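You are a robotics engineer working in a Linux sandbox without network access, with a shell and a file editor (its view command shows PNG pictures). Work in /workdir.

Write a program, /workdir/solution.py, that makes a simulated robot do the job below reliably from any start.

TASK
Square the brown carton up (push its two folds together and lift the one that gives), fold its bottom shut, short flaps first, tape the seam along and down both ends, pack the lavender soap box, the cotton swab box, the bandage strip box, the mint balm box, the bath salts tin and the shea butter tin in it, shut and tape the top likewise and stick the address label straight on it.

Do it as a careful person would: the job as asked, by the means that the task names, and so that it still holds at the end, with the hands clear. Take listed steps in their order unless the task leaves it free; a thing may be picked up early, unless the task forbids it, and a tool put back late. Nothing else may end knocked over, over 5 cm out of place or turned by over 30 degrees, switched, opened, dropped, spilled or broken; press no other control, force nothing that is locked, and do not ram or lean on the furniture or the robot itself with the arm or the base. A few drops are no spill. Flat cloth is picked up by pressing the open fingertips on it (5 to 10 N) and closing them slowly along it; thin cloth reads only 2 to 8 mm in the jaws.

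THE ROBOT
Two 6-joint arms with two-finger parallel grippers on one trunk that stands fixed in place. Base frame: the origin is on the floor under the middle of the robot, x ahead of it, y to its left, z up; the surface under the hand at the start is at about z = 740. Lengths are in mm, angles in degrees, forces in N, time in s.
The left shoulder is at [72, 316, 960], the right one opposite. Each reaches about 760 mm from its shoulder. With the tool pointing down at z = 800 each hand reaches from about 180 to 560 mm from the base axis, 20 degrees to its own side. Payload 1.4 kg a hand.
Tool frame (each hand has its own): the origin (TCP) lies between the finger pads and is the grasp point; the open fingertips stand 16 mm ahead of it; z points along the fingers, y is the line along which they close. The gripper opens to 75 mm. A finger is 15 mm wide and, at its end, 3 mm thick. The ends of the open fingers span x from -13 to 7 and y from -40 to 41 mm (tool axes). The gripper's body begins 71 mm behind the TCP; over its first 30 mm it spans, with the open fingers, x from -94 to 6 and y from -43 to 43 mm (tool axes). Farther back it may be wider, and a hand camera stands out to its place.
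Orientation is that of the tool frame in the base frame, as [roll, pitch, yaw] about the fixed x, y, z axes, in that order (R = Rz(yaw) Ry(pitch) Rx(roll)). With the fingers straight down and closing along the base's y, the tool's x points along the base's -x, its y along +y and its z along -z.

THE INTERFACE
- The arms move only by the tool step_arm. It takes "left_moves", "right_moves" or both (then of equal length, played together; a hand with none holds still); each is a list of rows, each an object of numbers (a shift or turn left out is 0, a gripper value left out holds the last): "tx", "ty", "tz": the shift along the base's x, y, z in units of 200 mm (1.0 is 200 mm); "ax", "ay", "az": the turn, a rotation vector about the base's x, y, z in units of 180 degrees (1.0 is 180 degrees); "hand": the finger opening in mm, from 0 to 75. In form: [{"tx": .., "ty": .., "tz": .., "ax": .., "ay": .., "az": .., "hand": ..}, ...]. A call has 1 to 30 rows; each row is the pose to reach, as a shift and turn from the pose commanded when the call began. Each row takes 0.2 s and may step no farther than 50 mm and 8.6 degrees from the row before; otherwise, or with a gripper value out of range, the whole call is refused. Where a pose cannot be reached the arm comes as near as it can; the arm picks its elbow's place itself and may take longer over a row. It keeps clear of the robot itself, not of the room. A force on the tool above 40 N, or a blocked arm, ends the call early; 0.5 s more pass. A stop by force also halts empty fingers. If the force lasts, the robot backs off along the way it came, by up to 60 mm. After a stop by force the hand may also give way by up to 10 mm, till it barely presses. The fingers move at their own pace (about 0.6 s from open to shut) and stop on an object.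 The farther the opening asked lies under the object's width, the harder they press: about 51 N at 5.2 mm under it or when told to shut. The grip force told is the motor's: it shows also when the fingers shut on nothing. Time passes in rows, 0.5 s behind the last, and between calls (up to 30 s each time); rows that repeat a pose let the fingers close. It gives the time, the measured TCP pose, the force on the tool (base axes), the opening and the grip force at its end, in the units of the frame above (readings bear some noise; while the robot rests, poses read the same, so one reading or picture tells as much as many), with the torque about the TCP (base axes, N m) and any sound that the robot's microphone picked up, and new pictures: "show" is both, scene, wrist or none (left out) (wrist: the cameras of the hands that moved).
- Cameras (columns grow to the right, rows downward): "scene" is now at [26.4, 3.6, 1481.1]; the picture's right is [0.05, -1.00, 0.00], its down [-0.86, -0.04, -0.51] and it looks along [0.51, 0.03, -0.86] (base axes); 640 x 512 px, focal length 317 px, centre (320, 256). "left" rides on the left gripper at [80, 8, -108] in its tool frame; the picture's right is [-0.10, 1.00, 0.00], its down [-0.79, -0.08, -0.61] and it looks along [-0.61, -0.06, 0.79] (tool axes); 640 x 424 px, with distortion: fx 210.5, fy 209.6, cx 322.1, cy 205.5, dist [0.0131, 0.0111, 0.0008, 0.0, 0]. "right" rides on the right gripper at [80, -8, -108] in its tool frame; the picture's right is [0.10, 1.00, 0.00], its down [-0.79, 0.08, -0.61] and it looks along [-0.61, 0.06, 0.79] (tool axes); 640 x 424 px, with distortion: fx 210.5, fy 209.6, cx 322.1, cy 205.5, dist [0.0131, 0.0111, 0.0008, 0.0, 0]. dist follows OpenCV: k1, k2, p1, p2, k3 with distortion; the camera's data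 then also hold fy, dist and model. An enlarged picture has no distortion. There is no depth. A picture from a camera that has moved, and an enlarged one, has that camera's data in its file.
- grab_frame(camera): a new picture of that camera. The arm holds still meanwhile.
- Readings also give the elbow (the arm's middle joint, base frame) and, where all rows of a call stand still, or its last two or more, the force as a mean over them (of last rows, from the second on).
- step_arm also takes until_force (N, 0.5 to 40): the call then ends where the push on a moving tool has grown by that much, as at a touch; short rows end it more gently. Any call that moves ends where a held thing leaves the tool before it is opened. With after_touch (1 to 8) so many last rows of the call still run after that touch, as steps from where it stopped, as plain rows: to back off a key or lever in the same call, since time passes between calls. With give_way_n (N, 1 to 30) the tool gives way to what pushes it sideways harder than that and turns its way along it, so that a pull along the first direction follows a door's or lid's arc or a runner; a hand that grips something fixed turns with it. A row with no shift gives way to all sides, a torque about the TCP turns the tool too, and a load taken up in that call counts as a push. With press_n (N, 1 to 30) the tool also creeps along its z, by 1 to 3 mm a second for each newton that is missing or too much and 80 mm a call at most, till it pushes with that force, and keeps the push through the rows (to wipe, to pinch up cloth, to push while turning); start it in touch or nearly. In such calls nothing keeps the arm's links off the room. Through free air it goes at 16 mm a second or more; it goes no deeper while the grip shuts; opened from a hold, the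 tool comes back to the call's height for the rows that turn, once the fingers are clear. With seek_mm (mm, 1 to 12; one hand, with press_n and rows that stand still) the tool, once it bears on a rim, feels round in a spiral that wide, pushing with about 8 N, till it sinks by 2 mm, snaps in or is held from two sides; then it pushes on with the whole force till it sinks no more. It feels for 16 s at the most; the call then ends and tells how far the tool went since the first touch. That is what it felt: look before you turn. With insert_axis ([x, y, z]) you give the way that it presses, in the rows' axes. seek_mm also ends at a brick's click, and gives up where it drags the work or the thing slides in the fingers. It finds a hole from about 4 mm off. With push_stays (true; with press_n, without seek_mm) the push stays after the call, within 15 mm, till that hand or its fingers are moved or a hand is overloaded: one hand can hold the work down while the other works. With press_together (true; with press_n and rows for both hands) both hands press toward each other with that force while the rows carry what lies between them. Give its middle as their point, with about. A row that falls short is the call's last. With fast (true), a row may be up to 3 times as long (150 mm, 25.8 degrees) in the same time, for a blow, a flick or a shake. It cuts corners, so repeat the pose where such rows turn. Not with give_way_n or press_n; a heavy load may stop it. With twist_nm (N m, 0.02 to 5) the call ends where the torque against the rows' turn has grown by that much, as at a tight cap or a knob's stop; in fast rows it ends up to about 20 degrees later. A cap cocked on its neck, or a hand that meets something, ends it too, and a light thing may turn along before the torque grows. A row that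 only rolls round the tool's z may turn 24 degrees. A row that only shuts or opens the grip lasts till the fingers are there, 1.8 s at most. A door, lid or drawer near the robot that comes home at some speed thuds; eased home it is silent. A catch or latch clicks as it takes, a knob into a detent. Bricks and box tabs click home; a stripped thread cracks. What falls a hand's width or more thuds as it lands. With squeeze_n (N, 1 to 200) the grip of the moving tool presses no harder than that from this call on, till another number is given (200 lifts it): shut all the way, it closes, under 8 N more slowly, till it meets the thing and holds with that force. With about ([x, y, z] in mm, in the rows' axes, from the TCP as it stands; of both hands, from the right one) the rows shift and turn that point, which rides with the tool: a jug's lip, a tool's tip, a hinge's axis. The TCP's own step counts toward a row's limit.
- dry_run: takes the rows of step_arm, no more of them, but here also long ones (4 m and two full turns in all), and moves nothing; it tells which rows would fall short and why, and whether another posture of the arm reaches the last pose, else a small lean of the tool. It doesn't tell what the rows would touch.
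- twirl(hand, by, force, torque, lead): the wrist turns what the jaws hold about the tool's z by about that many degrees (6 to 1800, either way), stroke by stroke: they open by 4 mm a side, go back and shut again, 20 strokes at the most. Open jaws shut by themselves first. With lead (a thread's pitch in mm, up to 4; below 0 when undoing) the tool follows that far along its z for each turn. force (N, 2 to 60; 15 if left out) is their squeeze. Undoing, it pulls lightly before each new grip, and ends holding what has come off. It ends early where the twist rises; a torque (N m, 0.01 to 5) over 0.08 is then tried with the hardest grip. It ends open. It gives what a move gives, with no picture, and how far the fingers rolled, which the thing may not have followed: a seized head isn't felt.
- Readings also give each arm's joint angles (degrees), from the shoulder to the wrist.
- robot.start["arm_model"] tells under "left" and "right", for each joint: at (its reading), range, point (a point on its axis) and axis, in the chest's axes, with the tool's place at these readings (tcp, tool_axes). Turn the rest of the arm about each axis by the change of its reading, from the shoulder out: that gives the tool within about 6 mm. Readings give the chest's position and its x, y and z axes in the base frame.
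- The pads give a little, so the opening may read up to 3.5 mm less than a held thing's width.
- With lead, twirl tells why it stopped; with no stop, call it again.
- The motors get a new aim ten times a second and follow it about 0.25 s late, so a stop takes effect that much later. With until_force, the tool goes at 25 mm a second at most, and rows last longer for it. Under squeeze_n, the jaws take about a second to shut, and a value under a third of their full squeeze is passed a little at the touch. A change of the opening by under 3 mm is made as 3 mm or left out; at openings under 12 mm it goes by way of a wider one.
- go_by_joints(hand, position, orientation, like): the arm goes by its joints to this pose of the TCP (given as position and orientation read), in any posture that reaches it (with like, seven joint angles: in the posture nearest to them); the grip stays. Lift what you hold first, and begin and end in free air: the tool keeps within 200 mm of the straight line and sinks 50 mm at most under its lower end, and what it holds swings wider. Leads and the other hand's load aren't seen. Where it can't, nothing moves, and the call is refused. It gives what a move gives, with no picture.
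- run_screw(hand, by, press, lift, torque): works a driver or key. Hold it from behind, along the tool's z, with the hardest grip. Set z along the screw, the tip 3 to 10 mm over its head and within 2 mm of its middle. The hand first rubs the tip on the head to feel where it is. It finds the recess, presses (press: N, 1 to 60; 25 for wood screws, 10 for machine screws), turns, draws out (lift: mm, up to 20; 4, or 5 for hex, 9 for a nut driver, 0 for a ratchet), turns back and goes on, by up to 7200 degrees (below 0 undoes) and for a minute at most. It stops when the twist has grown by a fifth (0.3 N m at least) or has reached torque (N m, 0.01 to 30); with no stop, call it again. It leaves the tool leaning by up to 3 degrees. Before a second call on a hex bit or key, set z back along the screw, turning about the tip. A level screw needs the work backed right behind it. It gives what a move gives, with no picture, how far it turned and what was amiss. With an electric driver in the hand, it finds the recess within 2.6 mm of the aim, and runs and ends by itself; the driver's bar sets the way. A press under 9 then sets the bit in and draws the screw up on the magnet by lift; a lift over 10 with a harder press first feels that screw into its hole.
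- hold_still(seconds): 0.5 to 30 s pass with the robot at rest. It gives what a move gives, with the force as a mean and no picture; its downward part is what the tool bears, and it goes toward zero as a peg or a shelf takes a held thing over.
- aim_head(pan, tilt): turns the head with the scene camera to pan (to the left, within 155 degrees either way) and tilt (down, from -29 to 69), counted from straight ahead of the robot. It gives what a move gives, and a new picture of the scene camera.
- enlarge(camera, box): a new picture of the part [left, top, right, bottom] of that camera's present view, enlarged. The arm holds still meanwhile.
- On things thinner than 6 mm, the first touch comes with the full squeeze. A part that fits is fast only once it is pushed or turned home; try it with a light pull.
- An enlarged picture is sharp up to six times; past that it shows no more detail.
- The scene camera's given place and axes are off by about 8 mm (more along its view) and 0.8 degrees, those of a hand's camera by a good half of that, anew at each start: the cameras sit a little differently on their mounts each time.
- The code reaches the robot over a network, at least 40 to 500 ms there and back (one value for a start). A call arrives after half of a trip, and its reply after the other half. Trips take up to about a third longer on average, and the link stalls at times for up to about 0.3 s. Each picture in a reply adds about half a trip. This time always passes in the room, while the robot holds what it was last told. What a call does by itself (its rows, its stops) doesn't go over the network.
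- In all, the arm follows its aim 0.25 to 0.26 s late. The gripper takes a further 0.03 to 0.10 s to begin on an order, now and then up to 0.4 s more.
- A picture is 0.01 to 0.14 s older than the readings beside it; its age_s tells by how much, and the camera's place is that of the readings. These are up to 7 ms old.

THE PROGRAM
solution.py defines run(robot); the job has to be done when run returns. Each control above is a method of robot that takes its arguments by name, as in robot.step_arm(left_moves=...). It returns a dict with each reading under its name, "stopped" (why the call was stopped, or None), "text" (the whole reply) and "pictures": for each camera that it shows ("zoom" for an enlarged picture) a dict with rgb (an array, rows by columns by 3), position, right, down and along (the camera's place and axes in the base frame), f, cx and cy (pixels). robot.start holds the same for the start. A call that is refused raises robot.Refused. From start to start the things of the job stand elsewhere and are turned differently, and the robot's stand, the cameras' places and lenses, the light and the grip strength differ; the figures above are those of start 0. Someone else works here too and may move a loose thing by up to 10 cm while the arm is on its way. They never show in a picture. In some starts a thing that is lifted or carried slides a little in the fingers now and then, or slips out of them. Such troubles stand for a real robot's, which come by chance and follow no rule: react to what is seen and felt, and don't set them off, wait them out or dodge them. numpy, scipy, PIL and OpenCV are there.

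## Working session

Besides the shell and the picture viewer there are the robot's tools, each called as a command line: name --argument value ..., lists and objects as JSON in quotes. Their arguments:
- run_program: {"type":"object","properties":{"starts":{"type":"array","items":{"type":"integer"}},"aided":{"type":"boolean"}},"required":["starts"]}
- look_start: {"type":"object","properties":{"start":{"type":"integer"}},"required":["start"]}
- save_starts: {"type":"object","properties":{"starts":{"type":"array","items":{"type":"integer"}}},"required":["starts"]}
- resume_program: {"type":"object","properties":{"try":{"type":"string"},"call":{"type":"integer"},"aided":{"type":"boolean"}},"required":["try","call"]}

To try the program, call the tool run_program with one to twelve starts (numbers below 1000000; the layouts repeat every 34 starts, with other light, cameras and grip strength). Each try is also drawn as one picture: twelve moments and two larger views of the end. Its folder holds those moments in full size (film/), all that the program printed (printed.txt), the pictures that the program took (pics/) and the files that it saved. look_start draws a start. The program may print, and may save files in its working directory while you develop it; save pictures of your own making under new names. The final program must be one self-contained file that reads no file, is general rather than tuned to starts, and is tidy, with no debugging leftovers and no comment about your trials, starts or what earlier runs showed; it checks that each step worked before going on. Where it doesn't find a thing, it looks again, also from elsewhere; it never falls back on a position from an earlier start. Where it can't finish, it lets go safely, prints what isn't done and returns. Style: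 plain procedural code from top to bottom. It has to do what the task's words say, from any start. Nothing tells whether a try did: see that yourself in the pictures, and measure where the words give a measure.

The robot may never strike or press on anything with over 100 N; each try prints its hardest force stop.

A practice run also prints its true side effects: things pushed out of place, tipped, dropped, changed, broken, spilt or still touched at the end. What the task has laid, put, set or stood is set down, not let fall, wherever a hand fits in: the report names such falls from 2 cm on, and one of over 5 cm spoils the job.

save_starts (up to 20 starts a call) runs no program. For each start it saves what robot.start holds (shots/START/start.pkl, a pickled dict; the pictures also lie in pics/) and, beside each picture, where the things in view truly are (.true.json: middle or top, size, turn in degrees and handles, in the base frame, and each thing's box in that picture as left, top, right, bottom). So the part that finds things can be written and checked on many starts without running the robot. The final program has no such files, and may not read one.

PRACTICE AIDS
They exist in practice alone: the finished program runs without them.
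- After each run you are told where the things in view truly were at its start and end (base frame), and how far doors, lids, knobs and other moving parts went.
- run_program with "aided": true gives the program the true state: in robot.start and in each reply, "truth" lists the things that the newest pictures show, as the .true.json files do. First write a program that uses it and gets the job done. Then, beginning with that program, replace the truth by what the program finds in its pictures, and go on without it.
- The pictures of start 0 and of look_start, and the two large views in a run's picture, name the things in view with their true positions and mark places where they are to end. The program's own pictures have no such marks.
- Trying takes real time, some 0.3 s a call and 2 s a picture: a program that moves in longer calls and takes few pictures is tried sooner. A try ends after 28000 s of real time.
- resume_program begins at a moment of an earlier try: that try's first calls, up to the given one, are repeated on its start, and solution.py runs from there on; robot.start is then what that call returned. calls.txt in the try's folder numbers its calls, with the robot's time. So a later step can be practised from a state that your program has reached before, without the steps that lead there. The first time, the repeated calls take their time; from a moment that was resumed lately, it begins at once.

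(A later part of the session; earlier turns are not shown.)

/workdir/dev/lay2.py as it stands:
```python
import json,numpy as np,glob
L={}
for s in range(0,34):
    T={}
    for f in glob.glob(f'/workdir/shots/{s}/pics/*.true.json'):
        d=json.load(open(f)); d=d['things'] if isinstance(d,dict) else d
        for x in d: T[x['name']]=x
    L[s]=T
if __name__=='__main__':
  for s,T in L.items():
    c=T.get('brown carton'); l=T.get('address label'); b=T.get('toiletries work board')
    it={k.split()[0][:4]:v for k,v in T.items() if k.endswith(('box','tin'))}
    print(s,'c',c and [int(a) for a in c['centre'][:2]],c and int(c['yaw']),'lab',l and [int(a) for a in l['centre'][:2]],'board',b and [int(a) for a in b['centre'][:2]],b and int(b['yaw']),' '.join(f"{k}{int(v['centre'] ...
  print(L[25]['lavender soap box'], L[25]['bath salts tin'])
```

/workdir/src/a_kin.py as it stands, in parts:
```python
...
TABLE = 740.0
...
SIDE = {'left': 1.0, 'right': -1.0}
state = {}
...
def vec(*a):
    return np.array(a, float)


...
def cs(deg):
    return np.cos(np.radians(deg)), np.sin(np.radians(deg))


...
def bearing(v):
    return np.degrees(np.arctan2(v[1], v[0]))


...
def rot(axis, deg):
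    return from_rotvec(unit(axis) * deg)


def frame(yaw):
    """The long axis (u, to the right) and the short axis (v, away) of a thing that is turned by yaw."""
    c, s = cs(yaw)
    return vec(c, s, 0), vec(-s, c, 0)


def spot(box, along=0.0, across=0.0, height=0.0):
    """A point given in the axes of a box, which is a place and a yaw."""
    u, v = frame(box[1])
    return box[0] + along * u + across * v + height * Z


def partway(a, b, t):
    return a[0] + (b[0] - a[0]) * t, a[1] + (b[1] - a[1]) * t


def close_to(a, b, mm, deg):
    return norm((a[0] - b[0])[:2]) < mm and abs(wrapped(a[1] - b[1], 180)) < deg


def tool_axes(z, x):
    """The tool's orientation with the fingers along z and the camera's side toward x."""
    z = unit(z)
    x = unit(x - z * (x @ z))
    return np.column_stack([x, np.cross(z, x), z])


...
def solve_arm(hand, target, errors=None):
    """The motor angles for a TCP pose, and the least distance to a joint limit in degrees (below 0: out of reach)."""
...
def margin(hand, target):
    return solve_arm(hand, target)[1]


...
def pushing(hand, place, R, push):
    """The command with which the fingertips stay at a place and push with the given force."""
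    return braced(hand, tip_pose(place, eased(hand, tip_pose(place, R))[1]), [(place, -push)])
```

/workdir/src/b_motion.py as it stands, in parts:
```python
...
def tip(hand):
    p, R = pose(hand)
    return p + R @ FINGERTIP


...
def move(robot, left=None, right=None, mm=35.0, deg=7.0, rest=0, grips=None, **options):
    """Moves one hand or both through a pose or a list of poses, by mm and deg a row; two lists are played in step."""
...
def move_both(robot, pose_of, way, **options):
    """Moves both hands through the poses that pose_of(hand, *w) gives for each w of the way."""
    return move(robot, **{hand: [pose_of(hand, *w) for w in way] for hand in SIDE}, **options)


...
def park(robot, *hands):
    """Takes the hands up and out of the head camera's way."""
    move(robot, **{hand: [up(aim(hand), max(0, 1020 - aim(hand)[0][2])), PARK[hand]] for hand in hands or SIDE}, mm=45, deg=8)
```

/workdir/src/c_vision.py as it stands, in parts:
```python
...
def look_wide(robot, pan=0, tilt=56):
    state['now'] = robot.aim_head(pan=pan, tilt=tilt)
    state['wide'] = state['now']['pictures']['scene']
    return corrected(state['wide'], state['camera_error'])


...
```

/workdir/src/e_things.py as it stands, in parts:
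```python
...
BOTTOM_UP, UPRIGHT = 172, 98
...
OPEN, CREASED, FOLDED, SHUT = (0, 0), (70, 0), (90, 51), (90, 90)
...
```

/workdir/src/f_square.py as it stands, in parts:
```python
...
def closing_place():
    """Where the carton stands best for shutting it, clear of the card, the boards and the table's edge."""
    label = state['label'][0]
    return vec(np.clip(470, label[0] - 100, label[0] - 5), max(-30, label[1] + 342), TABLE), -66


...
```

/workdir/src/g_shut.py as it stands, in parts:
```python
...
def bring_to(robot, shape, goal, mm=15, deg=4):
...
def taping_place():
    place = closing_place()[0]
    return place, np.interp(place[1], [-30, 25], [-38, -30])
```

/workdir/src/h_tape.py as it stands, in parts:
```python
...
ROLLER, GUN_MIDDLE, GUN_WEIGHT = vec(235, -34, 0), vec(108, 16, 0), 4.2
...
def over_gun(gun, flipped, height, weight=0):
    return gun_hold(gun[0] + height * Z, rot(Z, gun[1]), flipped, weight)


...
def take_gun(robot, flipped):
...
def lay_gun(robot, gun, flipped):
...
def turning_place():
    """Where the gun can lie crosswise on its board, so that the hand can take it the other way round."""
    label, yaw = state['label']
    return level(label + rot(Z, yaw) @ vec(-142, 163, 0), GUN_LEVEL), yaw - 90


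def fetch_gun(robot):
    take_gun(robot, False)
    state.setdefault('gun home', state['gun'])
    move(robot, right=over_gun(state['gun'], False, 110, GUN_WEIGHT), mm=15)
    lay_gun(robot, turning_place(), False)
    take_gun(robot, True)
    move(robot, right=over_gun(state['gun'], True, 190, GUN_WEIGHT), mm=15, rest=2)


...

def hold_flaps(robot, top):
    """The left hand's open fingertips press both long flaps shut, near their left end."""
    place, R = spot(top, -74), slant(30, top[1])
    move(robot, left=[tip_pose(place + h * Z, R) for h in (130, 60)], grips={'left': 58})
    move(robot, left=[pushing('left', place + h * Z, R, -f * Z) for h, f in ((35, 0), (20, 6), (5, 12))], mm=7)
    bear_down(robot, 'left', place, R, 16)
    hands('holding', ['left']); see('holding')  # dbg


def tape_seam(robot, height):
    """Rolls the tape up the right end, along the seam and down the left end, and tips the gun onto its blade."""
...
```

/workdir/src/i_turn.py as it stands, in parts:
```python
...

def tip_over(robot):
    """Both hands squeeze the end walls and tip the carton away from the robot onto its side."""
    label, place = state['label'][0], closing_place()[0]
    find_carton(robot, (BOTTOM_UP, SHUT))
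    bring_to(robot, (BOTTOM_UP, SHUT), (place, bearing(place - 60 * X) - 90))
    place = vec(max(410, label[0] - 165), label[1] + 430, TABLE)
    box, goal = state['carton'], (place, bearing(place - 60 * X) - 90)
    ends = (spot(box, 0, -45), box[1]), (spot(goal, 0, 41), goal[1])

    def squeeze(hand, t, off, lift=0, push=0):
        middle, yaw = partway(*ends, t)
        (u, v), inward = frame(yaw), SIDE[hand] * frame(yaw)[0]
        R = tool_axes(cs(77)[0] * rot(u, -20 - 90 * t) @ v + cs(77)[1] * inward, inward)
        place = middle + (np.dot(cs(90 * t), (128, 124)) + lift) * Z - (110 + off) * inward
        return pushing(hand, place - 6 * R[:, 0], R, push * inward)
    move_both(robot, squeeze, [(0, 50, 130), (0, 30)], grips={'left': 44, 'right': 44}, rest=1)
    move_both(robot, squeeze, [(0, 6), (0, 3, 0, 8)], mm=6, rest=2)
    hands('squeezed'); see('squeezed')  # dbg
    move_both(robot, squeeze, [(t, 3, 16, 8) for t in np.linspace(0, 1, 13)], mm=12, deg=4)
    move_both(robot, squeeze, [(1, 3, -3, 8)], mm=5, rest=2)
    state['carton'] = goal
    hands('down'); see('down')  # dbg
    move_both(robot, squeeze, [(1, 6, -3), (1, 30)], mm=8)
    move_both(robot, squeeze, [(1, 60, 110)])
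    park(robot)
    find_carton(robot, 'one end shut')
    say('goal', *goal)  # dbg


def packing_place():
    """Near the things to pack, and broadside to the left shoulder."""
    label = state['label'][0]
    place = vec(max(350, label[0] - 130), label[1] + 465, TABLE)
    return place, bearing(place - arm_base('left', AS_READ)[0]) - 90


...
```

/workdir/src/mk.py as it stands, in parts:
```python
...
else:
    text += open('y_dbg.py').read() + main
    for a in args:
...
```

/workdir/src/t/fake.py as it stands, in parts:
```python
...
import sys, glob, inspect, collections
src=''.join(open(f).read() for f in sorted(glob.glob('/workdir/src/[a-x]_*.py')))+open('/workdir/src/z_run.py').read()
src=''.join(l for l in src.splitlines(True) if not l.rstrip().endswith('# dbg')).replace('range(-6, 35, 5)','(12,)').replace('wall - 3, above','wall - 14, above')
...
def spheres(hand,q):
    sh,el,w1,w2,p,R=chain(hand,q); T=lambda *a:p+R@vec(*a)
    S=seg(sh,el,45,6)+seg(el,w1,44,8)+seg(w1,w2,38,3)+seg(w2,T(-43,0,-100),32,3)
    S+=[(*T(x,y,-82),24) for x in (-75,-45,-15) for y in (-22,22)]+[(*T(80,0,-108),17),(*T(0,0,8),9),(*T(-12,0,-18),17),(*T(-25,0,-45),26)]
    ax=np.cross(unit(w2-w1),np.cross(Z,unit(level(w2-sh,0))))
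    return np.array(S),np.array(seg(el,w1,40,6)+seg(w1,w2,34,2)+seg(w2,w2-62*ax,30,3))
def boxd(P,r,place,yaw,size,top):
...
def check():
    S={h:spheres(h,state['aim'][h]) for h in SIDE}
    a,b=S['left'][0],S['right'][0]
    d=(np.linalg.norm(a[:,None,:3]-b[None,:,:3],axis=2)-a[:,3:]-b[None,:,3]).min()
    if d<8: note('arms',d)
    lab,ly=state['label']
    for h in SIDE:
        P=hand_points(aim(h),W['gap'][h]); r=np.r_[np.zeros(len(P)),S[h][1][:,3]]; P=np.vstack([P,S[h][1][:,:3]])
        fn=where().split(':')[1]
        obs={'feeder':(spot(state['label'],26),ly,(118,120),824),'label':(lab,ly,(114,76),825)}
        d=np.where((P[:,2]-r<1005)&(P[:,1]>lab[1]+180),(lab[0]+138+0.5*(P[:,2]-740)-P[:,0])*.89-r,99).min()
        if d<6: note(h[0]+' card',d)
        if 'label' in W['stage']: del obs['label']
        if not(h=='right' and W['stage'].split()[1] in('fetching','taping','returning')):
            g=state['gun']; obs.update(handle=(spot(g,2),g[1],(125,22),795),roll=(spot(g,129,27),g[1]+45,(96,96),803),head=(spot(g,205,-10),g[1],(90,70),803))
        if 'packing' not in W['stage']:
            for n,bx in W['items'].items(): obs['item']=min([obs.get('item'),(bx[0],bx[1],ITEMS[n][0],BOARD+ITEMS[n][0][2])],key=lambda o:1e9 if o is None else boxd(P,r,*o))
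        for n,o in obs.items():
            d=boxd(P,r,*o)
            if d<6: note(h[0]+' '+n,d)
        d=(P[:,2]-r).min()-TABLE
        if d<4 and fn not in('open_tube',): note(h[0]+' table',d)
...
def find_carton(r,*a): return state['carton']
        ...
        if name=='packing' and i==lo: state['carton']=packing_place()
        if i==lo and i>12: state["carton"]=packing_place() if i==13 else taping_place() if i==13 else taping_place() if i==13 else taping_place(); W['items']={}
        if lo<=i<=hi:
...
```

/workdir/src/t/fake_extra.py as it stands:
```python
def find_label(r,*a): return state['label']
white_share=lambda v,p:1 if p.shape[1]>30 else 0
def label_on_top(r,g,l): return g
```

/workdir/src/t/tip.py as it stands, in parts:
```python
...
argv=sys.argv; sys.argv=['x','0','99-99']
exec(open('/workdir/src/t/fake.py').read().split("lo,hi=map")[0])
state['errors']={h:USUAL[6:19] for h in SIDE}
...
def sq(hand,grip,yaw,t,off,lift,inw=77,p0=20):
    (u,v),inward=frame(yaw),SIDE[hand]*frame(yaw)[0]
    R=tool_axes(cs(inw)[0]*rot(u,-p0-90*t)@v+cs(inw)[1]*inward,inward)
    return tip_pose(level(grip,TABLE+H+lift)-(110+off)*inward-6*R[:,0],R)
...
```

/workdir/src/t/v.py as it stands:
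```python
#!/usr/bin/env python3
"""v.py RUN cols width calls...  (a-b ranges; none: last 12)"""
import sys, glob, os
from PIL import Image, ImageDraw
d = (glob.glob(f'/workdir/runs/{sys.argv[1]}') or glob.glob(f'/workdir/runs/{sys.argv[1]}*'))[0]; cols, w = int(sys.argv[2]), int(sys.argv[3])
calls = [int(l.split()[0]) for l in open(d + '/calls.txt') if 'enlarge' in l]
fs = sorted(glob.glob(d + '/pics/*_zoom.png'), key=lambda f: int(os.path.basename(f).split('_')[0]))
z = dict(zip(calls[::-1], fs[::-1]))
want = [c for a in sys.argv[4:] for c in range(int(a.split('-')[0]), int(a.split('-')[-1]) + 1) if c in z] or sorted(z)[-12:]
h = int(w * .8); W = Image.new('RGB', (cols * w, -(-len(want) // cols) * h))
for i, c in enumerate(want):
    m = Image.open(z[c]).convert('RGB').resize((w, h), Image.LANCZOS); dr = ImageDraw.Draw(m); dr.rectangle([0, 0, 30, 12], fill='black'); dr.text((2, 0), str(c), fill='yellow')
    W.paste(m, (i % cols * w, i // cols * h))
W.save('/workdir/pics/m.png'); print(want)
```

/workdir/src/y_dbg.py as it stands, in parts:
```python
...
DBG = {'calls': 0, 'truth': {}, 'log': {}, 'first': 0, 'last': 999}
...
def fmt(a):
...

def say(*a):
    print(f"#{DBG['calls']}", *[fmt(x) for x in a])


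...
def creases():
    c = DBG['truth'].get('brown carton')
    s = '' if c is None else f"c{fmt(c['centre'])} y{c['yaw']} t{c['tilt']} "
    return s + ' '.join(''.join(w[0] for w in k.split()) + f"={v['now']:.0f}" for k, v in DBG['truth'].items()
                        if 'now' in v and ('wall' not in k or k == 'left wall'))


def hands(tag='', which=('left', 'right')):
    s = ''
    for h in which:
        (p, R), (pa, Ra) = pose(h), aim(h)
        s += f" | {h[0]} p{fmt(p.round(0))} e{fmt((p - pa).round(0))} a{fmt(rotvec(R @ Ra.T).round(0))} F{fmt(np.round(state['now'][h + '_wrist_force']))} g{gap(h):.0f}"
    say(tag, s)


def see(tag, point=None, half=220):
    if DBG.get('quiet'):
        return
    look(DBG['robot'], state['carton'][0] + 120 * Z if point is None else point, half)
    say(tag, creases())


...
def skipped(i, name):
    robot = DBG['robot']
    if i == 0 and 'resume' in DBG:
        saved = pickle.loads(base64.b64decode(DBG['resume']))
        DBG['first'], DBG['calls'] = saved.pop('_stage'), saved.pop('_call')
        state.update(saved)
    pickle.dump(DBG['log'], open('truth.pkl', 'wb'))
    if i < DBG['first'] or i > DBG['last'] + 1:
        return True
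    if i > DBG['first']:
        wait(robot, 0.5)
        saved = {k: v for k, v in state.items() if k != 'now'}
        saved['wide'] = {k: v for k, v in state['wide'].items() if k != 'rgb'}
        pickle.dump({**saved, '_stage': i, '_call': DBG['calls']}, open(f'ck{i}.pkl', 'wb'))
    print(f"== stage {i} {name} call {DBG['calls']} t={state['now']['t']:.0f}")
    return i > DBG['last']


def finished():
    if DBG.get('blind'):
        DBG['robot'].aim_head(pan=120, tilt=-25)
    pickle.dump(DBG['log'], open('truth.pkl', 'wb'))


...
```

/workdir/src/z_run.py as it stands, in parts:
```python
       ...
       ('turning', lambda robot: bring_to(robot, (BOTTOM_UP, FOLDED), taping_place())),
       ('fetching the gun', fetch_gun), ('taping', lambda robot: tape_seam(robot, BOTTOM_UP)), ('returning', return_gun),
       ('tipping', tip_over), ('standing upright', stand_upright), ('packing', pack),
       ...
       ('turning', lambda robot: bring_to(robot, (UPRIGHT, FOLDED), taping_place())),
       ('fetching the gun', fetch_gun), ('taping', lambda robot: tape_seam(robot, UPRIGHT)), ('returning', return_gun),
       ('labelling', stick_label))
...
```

```bash
cd /workdir/src; python3 - <<'E'
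s=open('i_turn.py').read()
a=s.index('def tip_over'); b=s.index('def packing_place')
s=s[:a]+'''def tip_over(robot):
    """Both hands squeeze the end walls and tip the carton away from the robot onto its side."""
    def between_hands(x):
        place = vec(x, np.interp(label[1], [-500, -400, -315], [-75, 10, 55]), TABLE)
        return place, bearing(place - 60 * X) - 90

    def squeeze(hand, t, off, lift=0, push=0):
        middle, yaw = partway(*ends, t)
        (u, v), inward = frame(yaw), SIDE[hand] * frame(yaw)[0]
        R = tool_axes(cs(77)[0] * rot(u, -20 - 90 * t) @ v + cs(77)[1] * inward, inward)
        place = middle + (np.dot(cs(90 * t), (134, 131)) + lift) * Z - (110 + off) * inward
        return pushing(hand, place - 6 * R[:, 0], R, push * inward)
    label = state['label'][0]
    find_carton(robot, (BOTTOM_UP, SHUT))
    bring_to(robot, (BOTTOM_UP, SHUT), between_hands(closing_place()[0][0]))
    box, goal = state['carton'], between_hands(min(485, label[0] + 20))
    ends = (spot(box, 0, -52), box[1]), (spot(goal, 0, 47), goal[1])
    move_both(robot, squeeze, [(0, 40, 130), (0, 25)], grips={'left': 40, 'right': 40}, rest=1)
    move_both(robot, squeeze, [(0, 6), (0, 3, 0, 8)], mm=6, rest=2)
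    hands('squeezed'); see('squeezed')  # dbg
    move_both(robot, squeeze, [(t, 3, 16, 8) for t in np.linspace(0, 1, 13)], mm=12, deg=4)
    move_both(robot, squeeze, [(1, 3, -3, 8)], mm=5, rest=2)
    state['carton'] = goal
    hands('down'); see('down')  # dbg
    move_both(robot, squeeze, [(1, 6, -3), (1, 14), (1, 20, 50)], mm=8)
    move_both(robot, squeeze, [(0.7, 30, 40), (0.3, 50, 60)])
    park(robot)
    find_carton(robot, 'one end shut')
    say('goal', *goal)  # dbg


'''+s[b:]
open('i_turn.py','w').write(s)
s=open('h_tape.py').read()
a=s.index('def fetch_gun'); b=s.index('def hold_flaps')
s=s[:a]+'''def shift_gun(robot, place):
    take_gun(robot, False)
    state.setdefault('gun home', state['gun'])
    move(robot, right=over_gun(state['gun'], False, 110, GUN_WEIGHT), mm=15)
    lay_gun(robot, place, False)


def fetch_gun(robot):
    if not close_to(state['gun'], turning_place(), 40, 25):
        shift_gun(robot, turning_place())
    take_gun(robot, True)
    move(robot, right=over_gun(state['gun'], True, 190, GUN_WEIGHT), mm=15, rest=2)


def put_gun_down(robot):
    move(robot, right=over_gun(turning_place(), True, 190, GUN_WEIGHT), mm=25, deg=6)
    lay_gun(robot, turning_place(), True)


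'''+s[b:]
s=s.replace("vec(-142, 163, 0)","vec(-142, 143, 0)")
open('h_tape.py','w').write(s)
s=open('z_run.py').read()
s=s.replace("tape_seam(robot, BOTTOM_UP)), ('returning', return_gun)","tape_seam(robot, BOTTOM_UP)), ('returning', put_gun_down)")
s=s.replace("tape_seam(robot, UPRIGHT)), ('returning', return_gun)","tape_seam(robot, UPRIGHT)), ('returning', lambda robot: (put_gun_down(robot), shift_gun(robot, state['gun home'])))")
open('z_run.py','w').write(s)
E
python3 - <<'E'
s=open('/workdir/src/t/fake.py').read()
s=s.replace("        if i==lo and i>12","        if i==lo and 7<i<20: state['gun home']=state['gun']; state['gun']=turning_place()\n        if i==lo and 6<i<11: state['carton']=taping_place()\n        if i==lo and i>12")
s=s.replace("(P[:,1]>lab[1]+180)","(P[:,1]>lab[1]+180)&(P[:,1]<lab[1]+720)")
open('/workdir/src/t/fake.py','w').write(s)
E
python3 t/fake.py all 7-11 | cut -c1-150
```

```text
t 225.59999999999687
07:park:**{hand: [up(aim(hand), max(0, 1020 - aim(hand)[0][2])), PAR         eased r   n= 1 28:-5
07:take_gun:right=over_gun(gun, flipped, 0), mm=12, rest=1)                  r feeder  n=34 15:4 13:4 25:4 30:4 4:4
09:park:**{hand: [up(aim(hand), max(0, 1020 - aim(hand)[0][2])), PAR         eased r   n= 1 28:-4
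10:squeeze:ng(hand, place - 6 * R[:, 0], R, push * inward)                   eased l   n=10 3:-16 4:-15 30:-15 33:-15 11:-11
10:squeeze:ng(hand, place - 6 * R[:, 0], R, push * inward)                   eased r   n= 6 21:-18 17:-12 0:-10 1:-10 8:-10
10:tip_over:bot, squeeze, [(0, 40, 130), (0, 25)], grips={'left': 40, 'r     l item    n= 6 19:-9 10:-5 28:3 4:3 18:4
10:tip_over:bot, squeeze, [(0, 40, 130), (0, 25)], grips={'left': 40, 'r     r feeder  n= 5 12:-9 23:-9 22:-3 32:0 17:4
10:tip_over:bot, squeeze, [(0, 40, 130), (0, 25)], grips={'left': 40, 'r     r handle  n=15 9:-8 27:-8 1:-8 7:-6 29:-5
10:tip_over:bot, squeeze, [(0, 40, 130), (0, 25)], grips={'left': 40, 'r     r label   n= 5 12:-10 23:-10 21:-4 20:4 32:5
10:tip_over:bot, squeeze, [(0, 40, 130), (0, 25)], grips={'left': 40, 'r     r roll    n=18 26:-17 20:-16 16:-16 21:-15 1:-13
10:tip_over:bot, squeeze, [(0, 6), (0, 3, 0, 8)], mm=6, rest=2)              l item    n=10 19:-7 10:-2 18:0 4:1 13:2
10:tip_over:bot, squeeze, [(0, 6), (0, 3, 0, 8)], mm=6, rest=2)              r feeder  n= 5 12:-10 23:-10 22:2 32:5 21:5
10:tip_over:bot, squeeze, [(0, 6), (0, 3, 0, 8)], mm=6, rest=2)              r handle  n=18 9:-12 7:-11 29:-11 30:-10 13:-10
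10:tip_over:bot, squeeze, [(0, 6), (0, 3, 0, 8)], mm=6, rest=2)              r label   n= 3 12:0 23:0 21:2
10:tip_over:bot, squeeze, [(0, 6), (0, 3, 0, 8)], mm=6, rest=2)              r roll    n= 9 26:-20 20:-13 16:-12 1:-11 21:-10
10:tip_over:bot, squeeze, [(0.7, 30, 40), (0.3, 50, 60)])                    reach l   n= 6 4:-10 33:-10 30:-10 13:-7 25:-7
10:tip_over:bot, squeeze, [(0.7, 30, 40), (0.3, 50, 60)])                    reach r   n= 5 26:-7 21:-7 12:-6 23:-6 20:-5
10:tip_over:bot, squeeze, [(1, 3, -3, 8)], mm=5, rest=2)                     r feeder  n= 2 21:-7 26:-3
10:tip_over:bot, squeeze, [(1, 3, -3, 8)], mm=5, rest=2)                     reach l   n= 3 4:-17 30:-17 33:-17
10:tip_over:bot, squeeze, [(1, 3, -3, 8)], mm=5, rest=2)                     reach r   n= 1 26:-8
10:tip_over:bot, squeeze, [(1, 6, -3), (1, 14), (1, 20, 50)], mm=8)          r feeder  n= 1 21:-3
10:tip_over:bot, squeeze, [(1, 6, -3), (1, 14), (1, 20, 50)], mm=8)          r label   n= 1 21:5
10:tip_over:bot, squeeze, [(1, 6, -3), (1, 14), (1, 20, 50)], mm=8)          reach l   n=10 30:-23 4:-23 33:-23 13:-18 25:-18
10:tip_over:bot, squeeze, [(1, 6, -3), (1, 14), (1, 20, 50)], mm=8)          reach r   n= 7 26:-20 21:-20 12:-15 23:-15 20:-14
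10:tip_over:bot, squeeze, [(t, 3, 16, 8) for t in np.linspace(0, 1, 13)]     r feeder  n= 2 12:-3 23:-3
10:tip_over:bot, squeeze, [(t, 3, 16, 8) for t in np.linspace(0, 1, 13)]     r roll    n= 1 26:3
10:tip_over:bot, squeeze, [(t, 3, 16, 8) for t in np.linspace(0, 1, 13)]     reach l   n= 3 4:-17 30:-17 33:-17
10:tip_over:bot, squeeze, [(t, 3, 16, 8) for t in np.linspace(0, 1, 13)]     reach r   n= 1 26:-10
10:touch:ng(hand, spot(now, -s * (118 + off), 0, height + above), R,         eased l   n=33 4:-24 30:-24 33:-24 28:-22 7:-17
10:touch:ng(hand, spot(now, -s * (118 + off), 0, height + above), R,         eased r   n=31 26:-22 21:-20 28:-18 12:-17 23:-17
11:park:**{hand: [up(aim(hand), max(0, 1020 - aim(hand)[0][2])), PAR         eased l   n=34 12:-52 23:-52 21:-45 20:-41 17:-12
11:park:**{hand: [up(aim(hand), max(0, 1020 - aim(hand)[0][2])), PAR         eased r   n= 2 32:-5 22:-4
11:stand_up:left=hold(1, 90, 86, 0, -5), mm=6, rest=1)                       eased l   n= 5 28:-14 29:-8 14:-6 31:-6 11:-4
11:stand_up:left=hold(1, 90, 86, 70), mm=15)                                 eased l   n=15 28:-22 29:-16 31:-13 14:-13 9:-13
11:stand_up:left=way, mm=15, deg=4)                                          eased l   n= 4 28:-13 29:-7 14:-5 31:-5
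```

```bash
cd /workdir; grep -n "squeezed\|down\|stage" runs/067*/printed.txt | head -20; ls runs/067*/film | head -20; ls runs/058_start25/film | head -3
```

```text
1:== stage 9 returning call 221 t=430
5:== stage 10 tipping call 241 t=472
10:#250 squeezed  | l p[454 100 868] e[-0 4 1] a[0 -0 0] F[1 9 1] g44 | r p[452 -157 871] e[3 -6 4] a[0 -0 0] F[-2 -7 2] g44
11:#251 squeezed c[416 -28 864] y-91.0 t90 lw=88 rbf=90 lbf=90 ltf=1 rtf=0 fbf=90
12:#253 down  | l p[477 104 861] e[1 3 2] a[0 -0 0] F[-4 6 1] g44 | r p[468 -151 863] e[4 -7 5] a[1 -0 -1] F[-3 -7 0] g44
13:#254 down c[462 -23 897] y-93.0 t179 lw=88 rbf=90 lbf=90 rtf=0 ltf=1 fbf=90 bbf=90
18:== stage 11 standing upright call 259 t=514
22:#266 down  | l p[534 -14 893] e[-2 2 6] a[-0 1 1] F[-7 3 5] g3
23:#267 down c[533 -32 790] y-119.0 t90 ftf=14 ltf=1 rtf=0 btf=0 lw=88 fbf=90 lbf=90
29:== stage 12 packing call 280 t=568
00_297s.png
01_315s.png
02_332s.png
03_352s.png
04_370s.png
05_390s.png
06_435s.png
07_462s.png
08_489s.png
09_521s.png
10_551s.png
11_568s.png
00_338s.png
01_338s.png
02_339s.png
```

```bash
cd /workdir/src; python3 t/v.py 067 2 800 251 254; python3 - <<'E'
from PIL import Image
a=Image.open('/workdir/pics/m.png'); b=Image.open('/workdir/runs/067_start28/film/08_489s.png'); print(b.size)
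b=b.resize((1600,int(1600*b.size[1]/b.size[0])))
c=Image.new('RGB',(1600,a.size[1]+b.size[1])); c.paste(a,(0,0)); c.paste(b,(0,a.size[1])); c.save('/workdir/pics/m.png')
E
```

```text
[251, 254]
(640, 400)
```

View /workdir/pics/m.png

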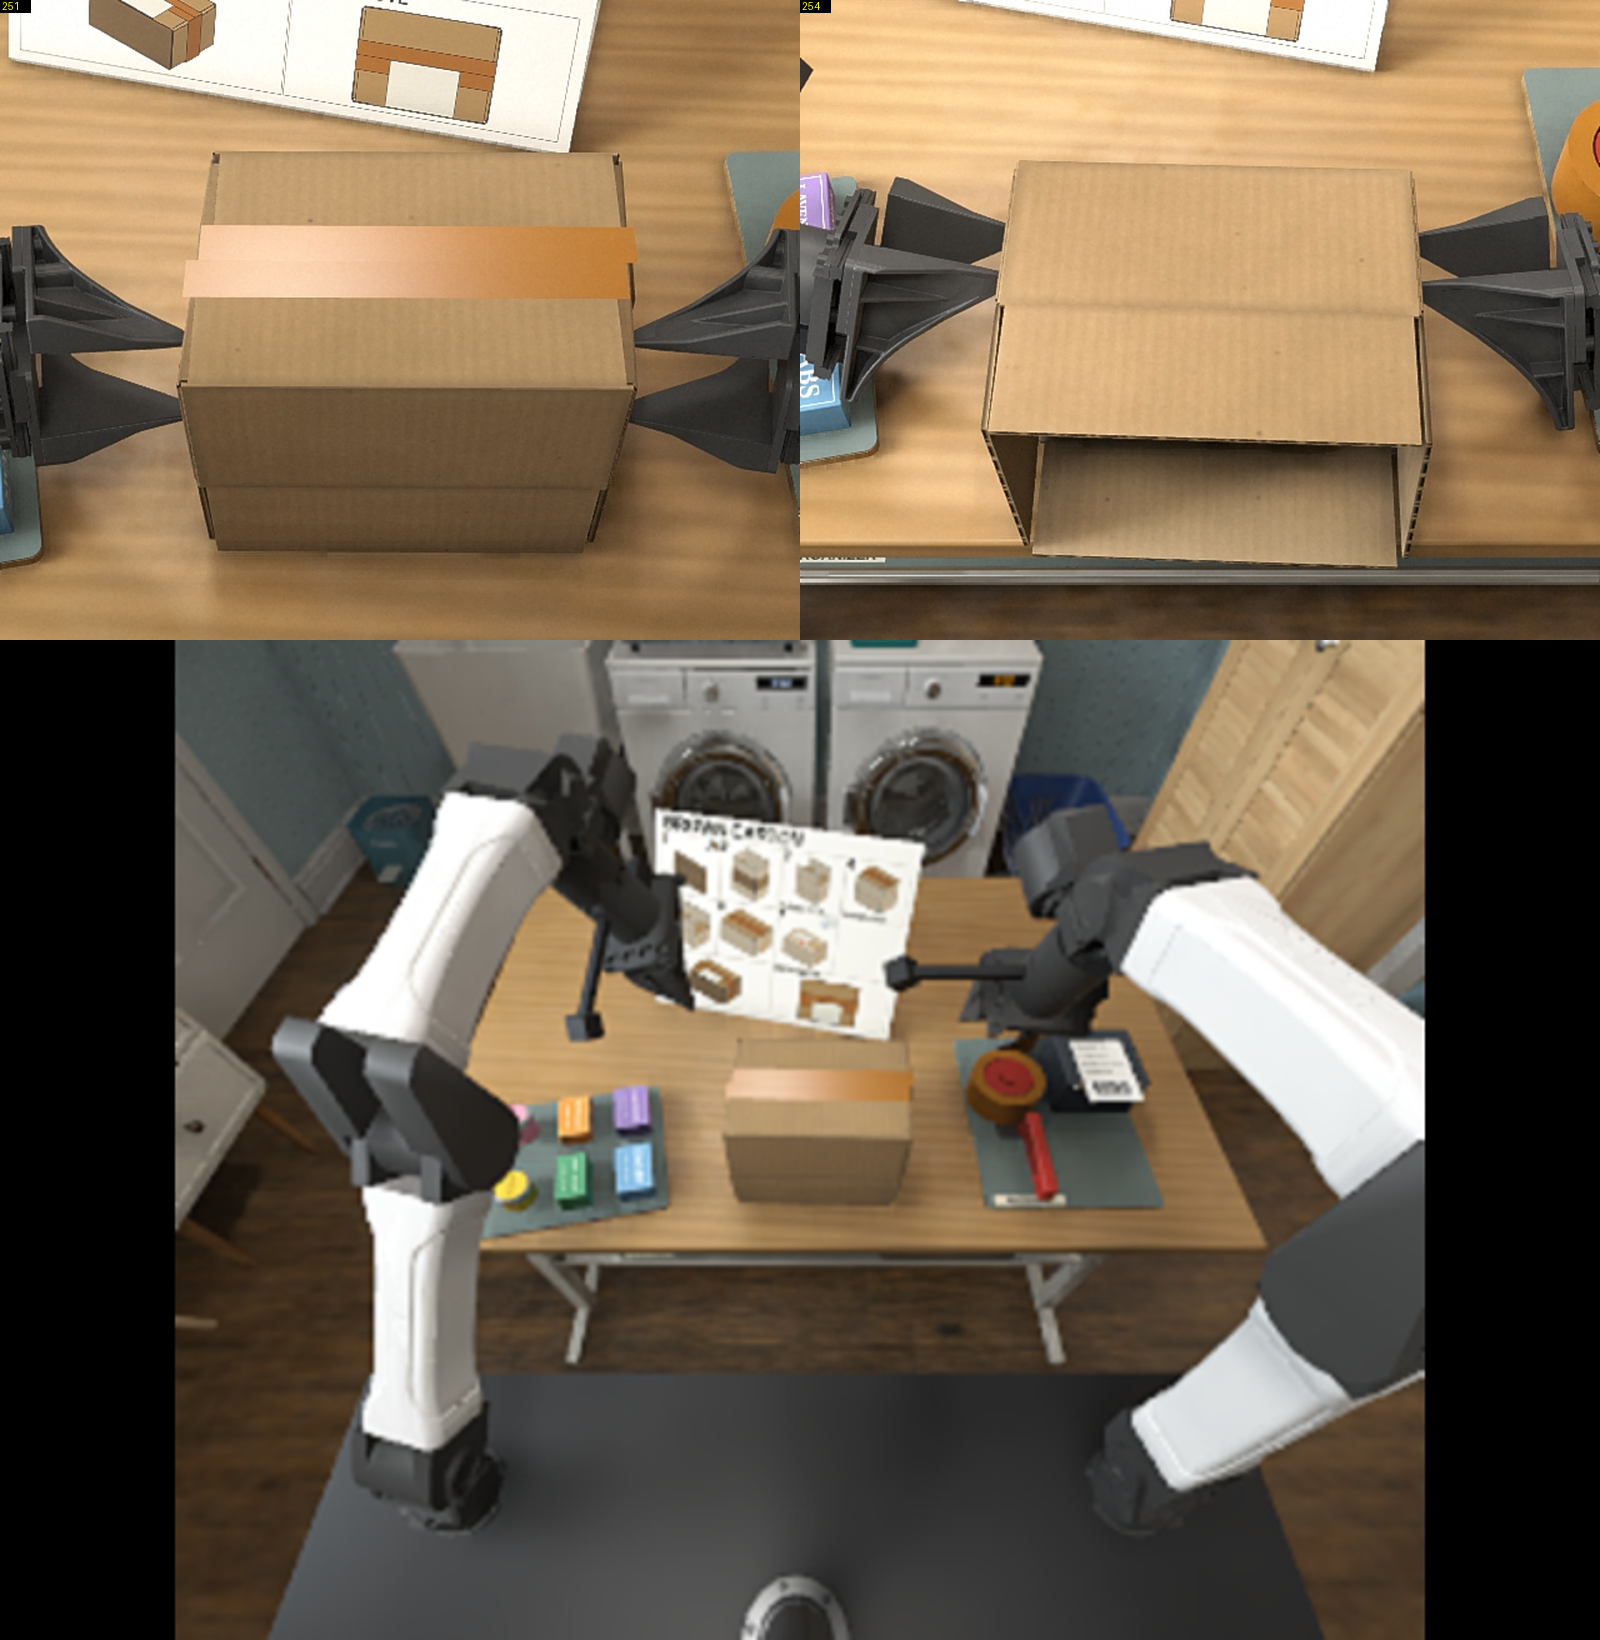

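```bash
cd /workdir/src; sed -i 's/w2-62\*ax/w2+62*ax/' t/fake.py; cat > t/tip2.py <<'E'
__name__='x'
exec(open('/workdir/src/t/tip.py').read())
for x in (400,440,480,520):
  for y in (-90,-45,0,45,90):
    row=[]
    for t,off,lift in ((0,25,0),(1,14,0),(1,20,35)):
        b=max((min(margin(h,sq(h,vec(x,y,0),yaw,t,off,lift)) for h in SIDE),yaw) for yaw in range(-115,-65,2))
        row.append(f'{b[0]:5.1f} yaw {b[1]:4d} ({bearing(vec(x-60,y))-90:4.0f})')
    print(x,y,*row,sep=' | ')
for h in SIDE: print(solve_arm(h,sq(h,vec(520,-75,0),-100,1,14,0)))
E
python3 t/tip2.py
```

```text
400 | -90 |   5.3 yaw -105 (-105) |  12.2 yaw -105 (-105) |  11.6 yaw -103 (-105)
400 | -45 |   6.3 yaw  -97 ( -98) |  11.9 yaw  -99 ( -98) |  12.2 yaw  -99 ( -98)
400 | 0 |   6.6 yaw  -89 ( -90) |  11.5 yaw  -89 ( -90) |  12.0 yaw  -89 ( -90)
400 | 45 |   6.3 yaw  -83 ( -82) |  11.9 yaw  -81 ( -82) |  12.2 yaw  -81 ( -82)
400 | 90 |   5.3 yaw  -75 ( -75) |  12.2 yaw  -75 ( -75) |  11.6 yaw  -77 ( -75)
440 | -90 |   6.0 yaw -105 (-103) |  10.9 yaw -101 (-103) |  11.2 yaw -101 (-103)
440 | -45 |   7.4 yaw  -97 ( -97) |  11.9 yaw  -97 ( -97) |  11.8 yaw  -97 ( -97)
440 | 0 |   7.0 yaw  -89 ( -90) |  11.4 yaw  -89 ( -90) |  11.8 yaw  -91 ( -90)
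440 | 45 |   7.4 yaw  -83 ( -83) |  11.9 yaw  -83 ( -83) |  11.8 yaw  -83 ( -83)
440 | 90 |   6.0 yaw  -75 ( -77) |  10.9 yaw  -79 ( -77) |  11.2 yaw  -79 ( -77)
480 | -90 |   7.0 yaw -103 (-102) |  10.5 yaw  -99 (-102) |   7.7 yaw  -99 (-102)
480 | -45 |   7.3 yaw  -97 ( -96) |  11.2 yaw  -95 ( -96) |  11.5 yaw  -95 ( -96)
480 | 0 |   7.2 yaw  -89 ( -90) |  11.3 yaw  -89 ( -90) |   9.1 yaw  -89 ( -90)
480 | 45 |   7.3 yaw  -83 ( -84) |  11.2 yaw  -85 ( -84) |  11.5 yaw  -85 ( -84)
480 | 90 |   7.0 yaw  -77 ( -78) |  10.5 yaw  -81 ( -78) |   7.7 yaw  -81 ( -78)
520 | -90 |   7.4 yaw -101 (-101) |   2.2 yaw  -97 (-101) |  -4.1 yaw  -97 (-101)
520 | -45 |   7.5 yaw  -95 ( -96) |   5.7 yaw  -95 ( -96) |  -1.7 yaw  -93 ( -96)
520 | 0 |   7.5 yaw  -89 ( -90) |   6.7 yaw  -91 ( -90) |  -0.5 yaw  -91 ( -90)
520 | 45 |   7.5 yaw  -85 ( -84) |   5.7 yaw  -85 ( -84) |  -1.7 yaw  -87 ( -84)
520 | 90 |   7.4 yaw  -79 ( -79) |   2.2 yaw  -83 ( -79) |  -4.1 yaw  -83 ( -79)
(array([  7.41817977,  93.42600923,  13.76078511, 103.87113629,
        13.94528843,  79.63438515]), np.float64(-15.871136289508797))
(array([-11.66073674,  60.02888312,  83.11648182,  63.73307253,
        13.89036389,  83.87437608]), np.float64(11.89036388728671))
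```

```bash
cd /workdir/src; sed -i 's/between_hands(min(485, label\[0\] + 20))/between_hands(min(435, label[0] + 20))/' i_turn.py; python3 t/fake.py all 10-11 | cut -c1-150
```

```text
t 86.20000000000043
10:squeeze:ng(hand, place - 6 * R[:, 0], R, push * inward)                   eased r   n= 1 26:-6
10:tip_over:bot, squeeze, [(0.7, 30, 40), (0.3, 50, 60)])                    reach l   n= 5 4:-4 30:-4 33:-4 13:-4 25:-4
10:tip_over:bot, squeeze, [(1, 3, -3, 8)], mm=5, rest=2)                     l card    n= 4 15:-16 19:-9 13:-9 25:-9
10:tip_over:bot, squeeze, [(1, 3, -3, 8)], mm=5, rest=2)                     r feeder  n= 2 26:-2 21:-1
10:tip_over:bot, squeeze, [(1, 3, -3, 8)], mm=5, rest=2)                     r handle  n= 1 28:1
10:tip_over:bot, squeeze, [(1, 6, -3), (1, 14), (1, 20, 50)], mm=8)          l card    n= 4 15:-15 13:-9 25:-9 19:-8
10:tip_over:bot, squeeze, [(1, 6, -3), (1, 14), (1, 20, 50)], mm=8)          r feeder  n=11 26:-11 21:-10 20:-3 12:-3 23:-3
10:tip_over:bot, squeeze, [(1, 6, -3), (1, 14), (1, 20, 50)], mm=8)          reach l   n= 6 4:-9 30:-9 33:-9 13:-9 25:-9
10:tip_over:bot, squeeze, [(t, 3, 16, 8) for t in np.linspace(0, 1, 13)]     l card    n= 4 15:-8 19:-1 13:-1 25:-1
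10:touch:ng(hand, spot(now, -s * (118 + off), 0, height + above), R,         eased l   n=33 4:-24 30:-24 33:-24 28:-22 7:-17
10:touch:ng(hand, spot(now, -s * (118 + off), 0, height + above), R,         eased r   n=31 26:-22 21:-20 28:-18 12:-17 23:-17
11:park:**{hand: [up(aim(hand), max(0, 1020 - aim(hand)[0][2])), PAR         eased l   n=34 12:-52 23:-52 21:-45 20:-41 17:-12
11:park:**{hand: [up(aim(hand), max(0, 1020 - aim(hand)[0][2])), PAR         eased r   n= 2 32:-5 22:-4
11:stand_up:left=hold(1, 90, 86, 0, -5), mm=6, rest=1)                       eased l   n= 5 28:-14 29:-8 14:-6 31:-6 11:-4
11:stand_up:left=hold(1, 90, 86, 70), mm=15)                                 eased l   n=15 28:-22 29:-16 31:-13 14:-13 9:-13
11:stand_up:left=way, mm=15, deg=4)                                          eased l   n= 4 28:-13 29:-7 14:-5 31:-5
```

```bash
cd /workdir/src; python3 - <<'E'
s=open('i_turn.py').read()
s=s.replace("min(435, label[0] + 20)","min(435, label[0] - 12)").replace("[-75, 10, 55]","[-68, 15, 80]")
s=s.replace("""    move_both(robot, squeeze, [(1, 6, -3), (1, 14), (1, 20, 50)], mm=8)
    move_both(robot, squeeze, [(0.7, 30, 40), (0.3, 50, 60)])
""","""    move_both(robot, squeeze, [(1, 6, -3), (1, 14), (0.8, 22)], mm=8, deg=4)
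    move_both(robot, squeeze, [(0.5, 35, 10), (0.2, 45, 60)])
""")
open('i_turn.py','w').write(s)
E
python3 t/fake.py all 2-20 | grep -v eased | cut -c1-150
```

```text
1 bath shea DRAW-band band DRAW-lave lave DRAW-mint mint DRAW-cott cott
9 lave cott band mint DRAW-bath bath DRAW-shea shea
16 lave cott band mint DRAW-bath bath DRAW-shea shea
21 lave band bath shea DRAW-cott cott DRAW-mint mint
26 cott mint band shea DRAW-lave lave DRAW-bath bath
33 lave cott band mint shea DRAW-bath bath
t 989.800000000054
02:open_tube:left=[left(4, 14, 22, 0, 4), left(0, 14, 30, 0, 4, 0.6 * shi    l item    n= 1 21:4
02:open_tube:left=[left(6, -1, 22, 5, f) for _, f in stages], right=[righ    l item    n= 1 21:-1
02:open_tube:left=[left(6, 0, 22), left(6, -2, 22, 6)], right=right(0, 0,    l item    n= 1 21:-1
02:open_tube:left=[left(6, 0, 22), left(6, -2, 22, 6)], right=right(0, 0,    r roll    n=31 13:-7 25:-7 6:-7 2:-7 22:-6
02:open_tube:left=[left(6, h, 22) for h in (120, 20)], right=[up(right(0,    l item    n= 1 21:6
02:open_tube:left=[left(6, h, 22) for h in (120, 20)], right=[up(right(0,    r roll    n=12 2:0 6:0 21:0 20:1 19:2
02:open_tube:left=left(6, -1, 22, 5, 23), right=right(0, 24, -8), mm=6, r    l item    n= 1 21:-1
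02:open_tube:right=right(0, 3, -8), mm=6)                                    l item    n= 1 21:-1
02:open_tube:right=right(0, 3, -8), mm=6)                                    r roll    n=24 2:-1 6:-1 13:-1 25:-1 21:1
02:open_tube:right=right(9, 24, -8), mm=3, rest=1)                           l item    n= 1 21:-1
02:slide_flat:bot, press, [(0, -2, 0), (0, -2, 6)], mm=8)                    r roll    n= 1 12:6
07:take_gun:right=over_gun(gun, flipped, 0), mm=12, rest=1)                  r feeder  n=34 15:4 13:4 25:4 30:4 4:4
10:tip_over:bot, squeeze, [(1, 3, -3, 8)], mm=5, rest=2)                     r handle  n= 1 28:2
10:tip_over:bot, squeeze, [(1, 6, -3), (1, 14), (0.8, 22)], mm=8, deg=4)     r handle  n= 1 28:4
12:draw_near:left=[tip_pose(way[0], R), pushing('left', way[0], R, -4 * Z    l card    n= 2 26:-18 1:1
19:lay_gun:'right', 56)                                                      r feeder  n=34 15:4 13:4 25:4 30:4 4:4
20:take_label:8, right=label_hold(label, lean, along, above), mm=5, rest=5   r feeder  n=12 4:6 33:6 28:6 15:6 13:6
```

```bash
cd /workdir/src; python3 - <<'E'
s=open('y_dbg.py').read()
s=s.replace("""def finished():
""","""def finished():
    look_wide(DBG['robot'])
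    say('END', creases()); say('END', DBG['truth'].get('address label'), DBG['truth'].get('red tape gun'))
    DBG['out'].close()
""")
s=s.replace("""def say(*a):
    print(f"#{DBG['calls']}", *[fmt(x) for x in a])
""","""DBG['out'] = open('log.txt', 'w')


def say(*a):
    print(f"#{DBG['calls']}", *[fmt(x) for x in a], file=DBG['out'], flush=True)
""")
s=s.replace("""    print(f"== stage {i} {name} call {DBG['calls']} t={state['now']['t']:.0f}")""","""    say(f"== stage {i} {name} t={state['now']['t']:.0f}")""")
open('y_dbg.py','w').write(s)
E
python3 mk.py
```

```text
(no output)
```

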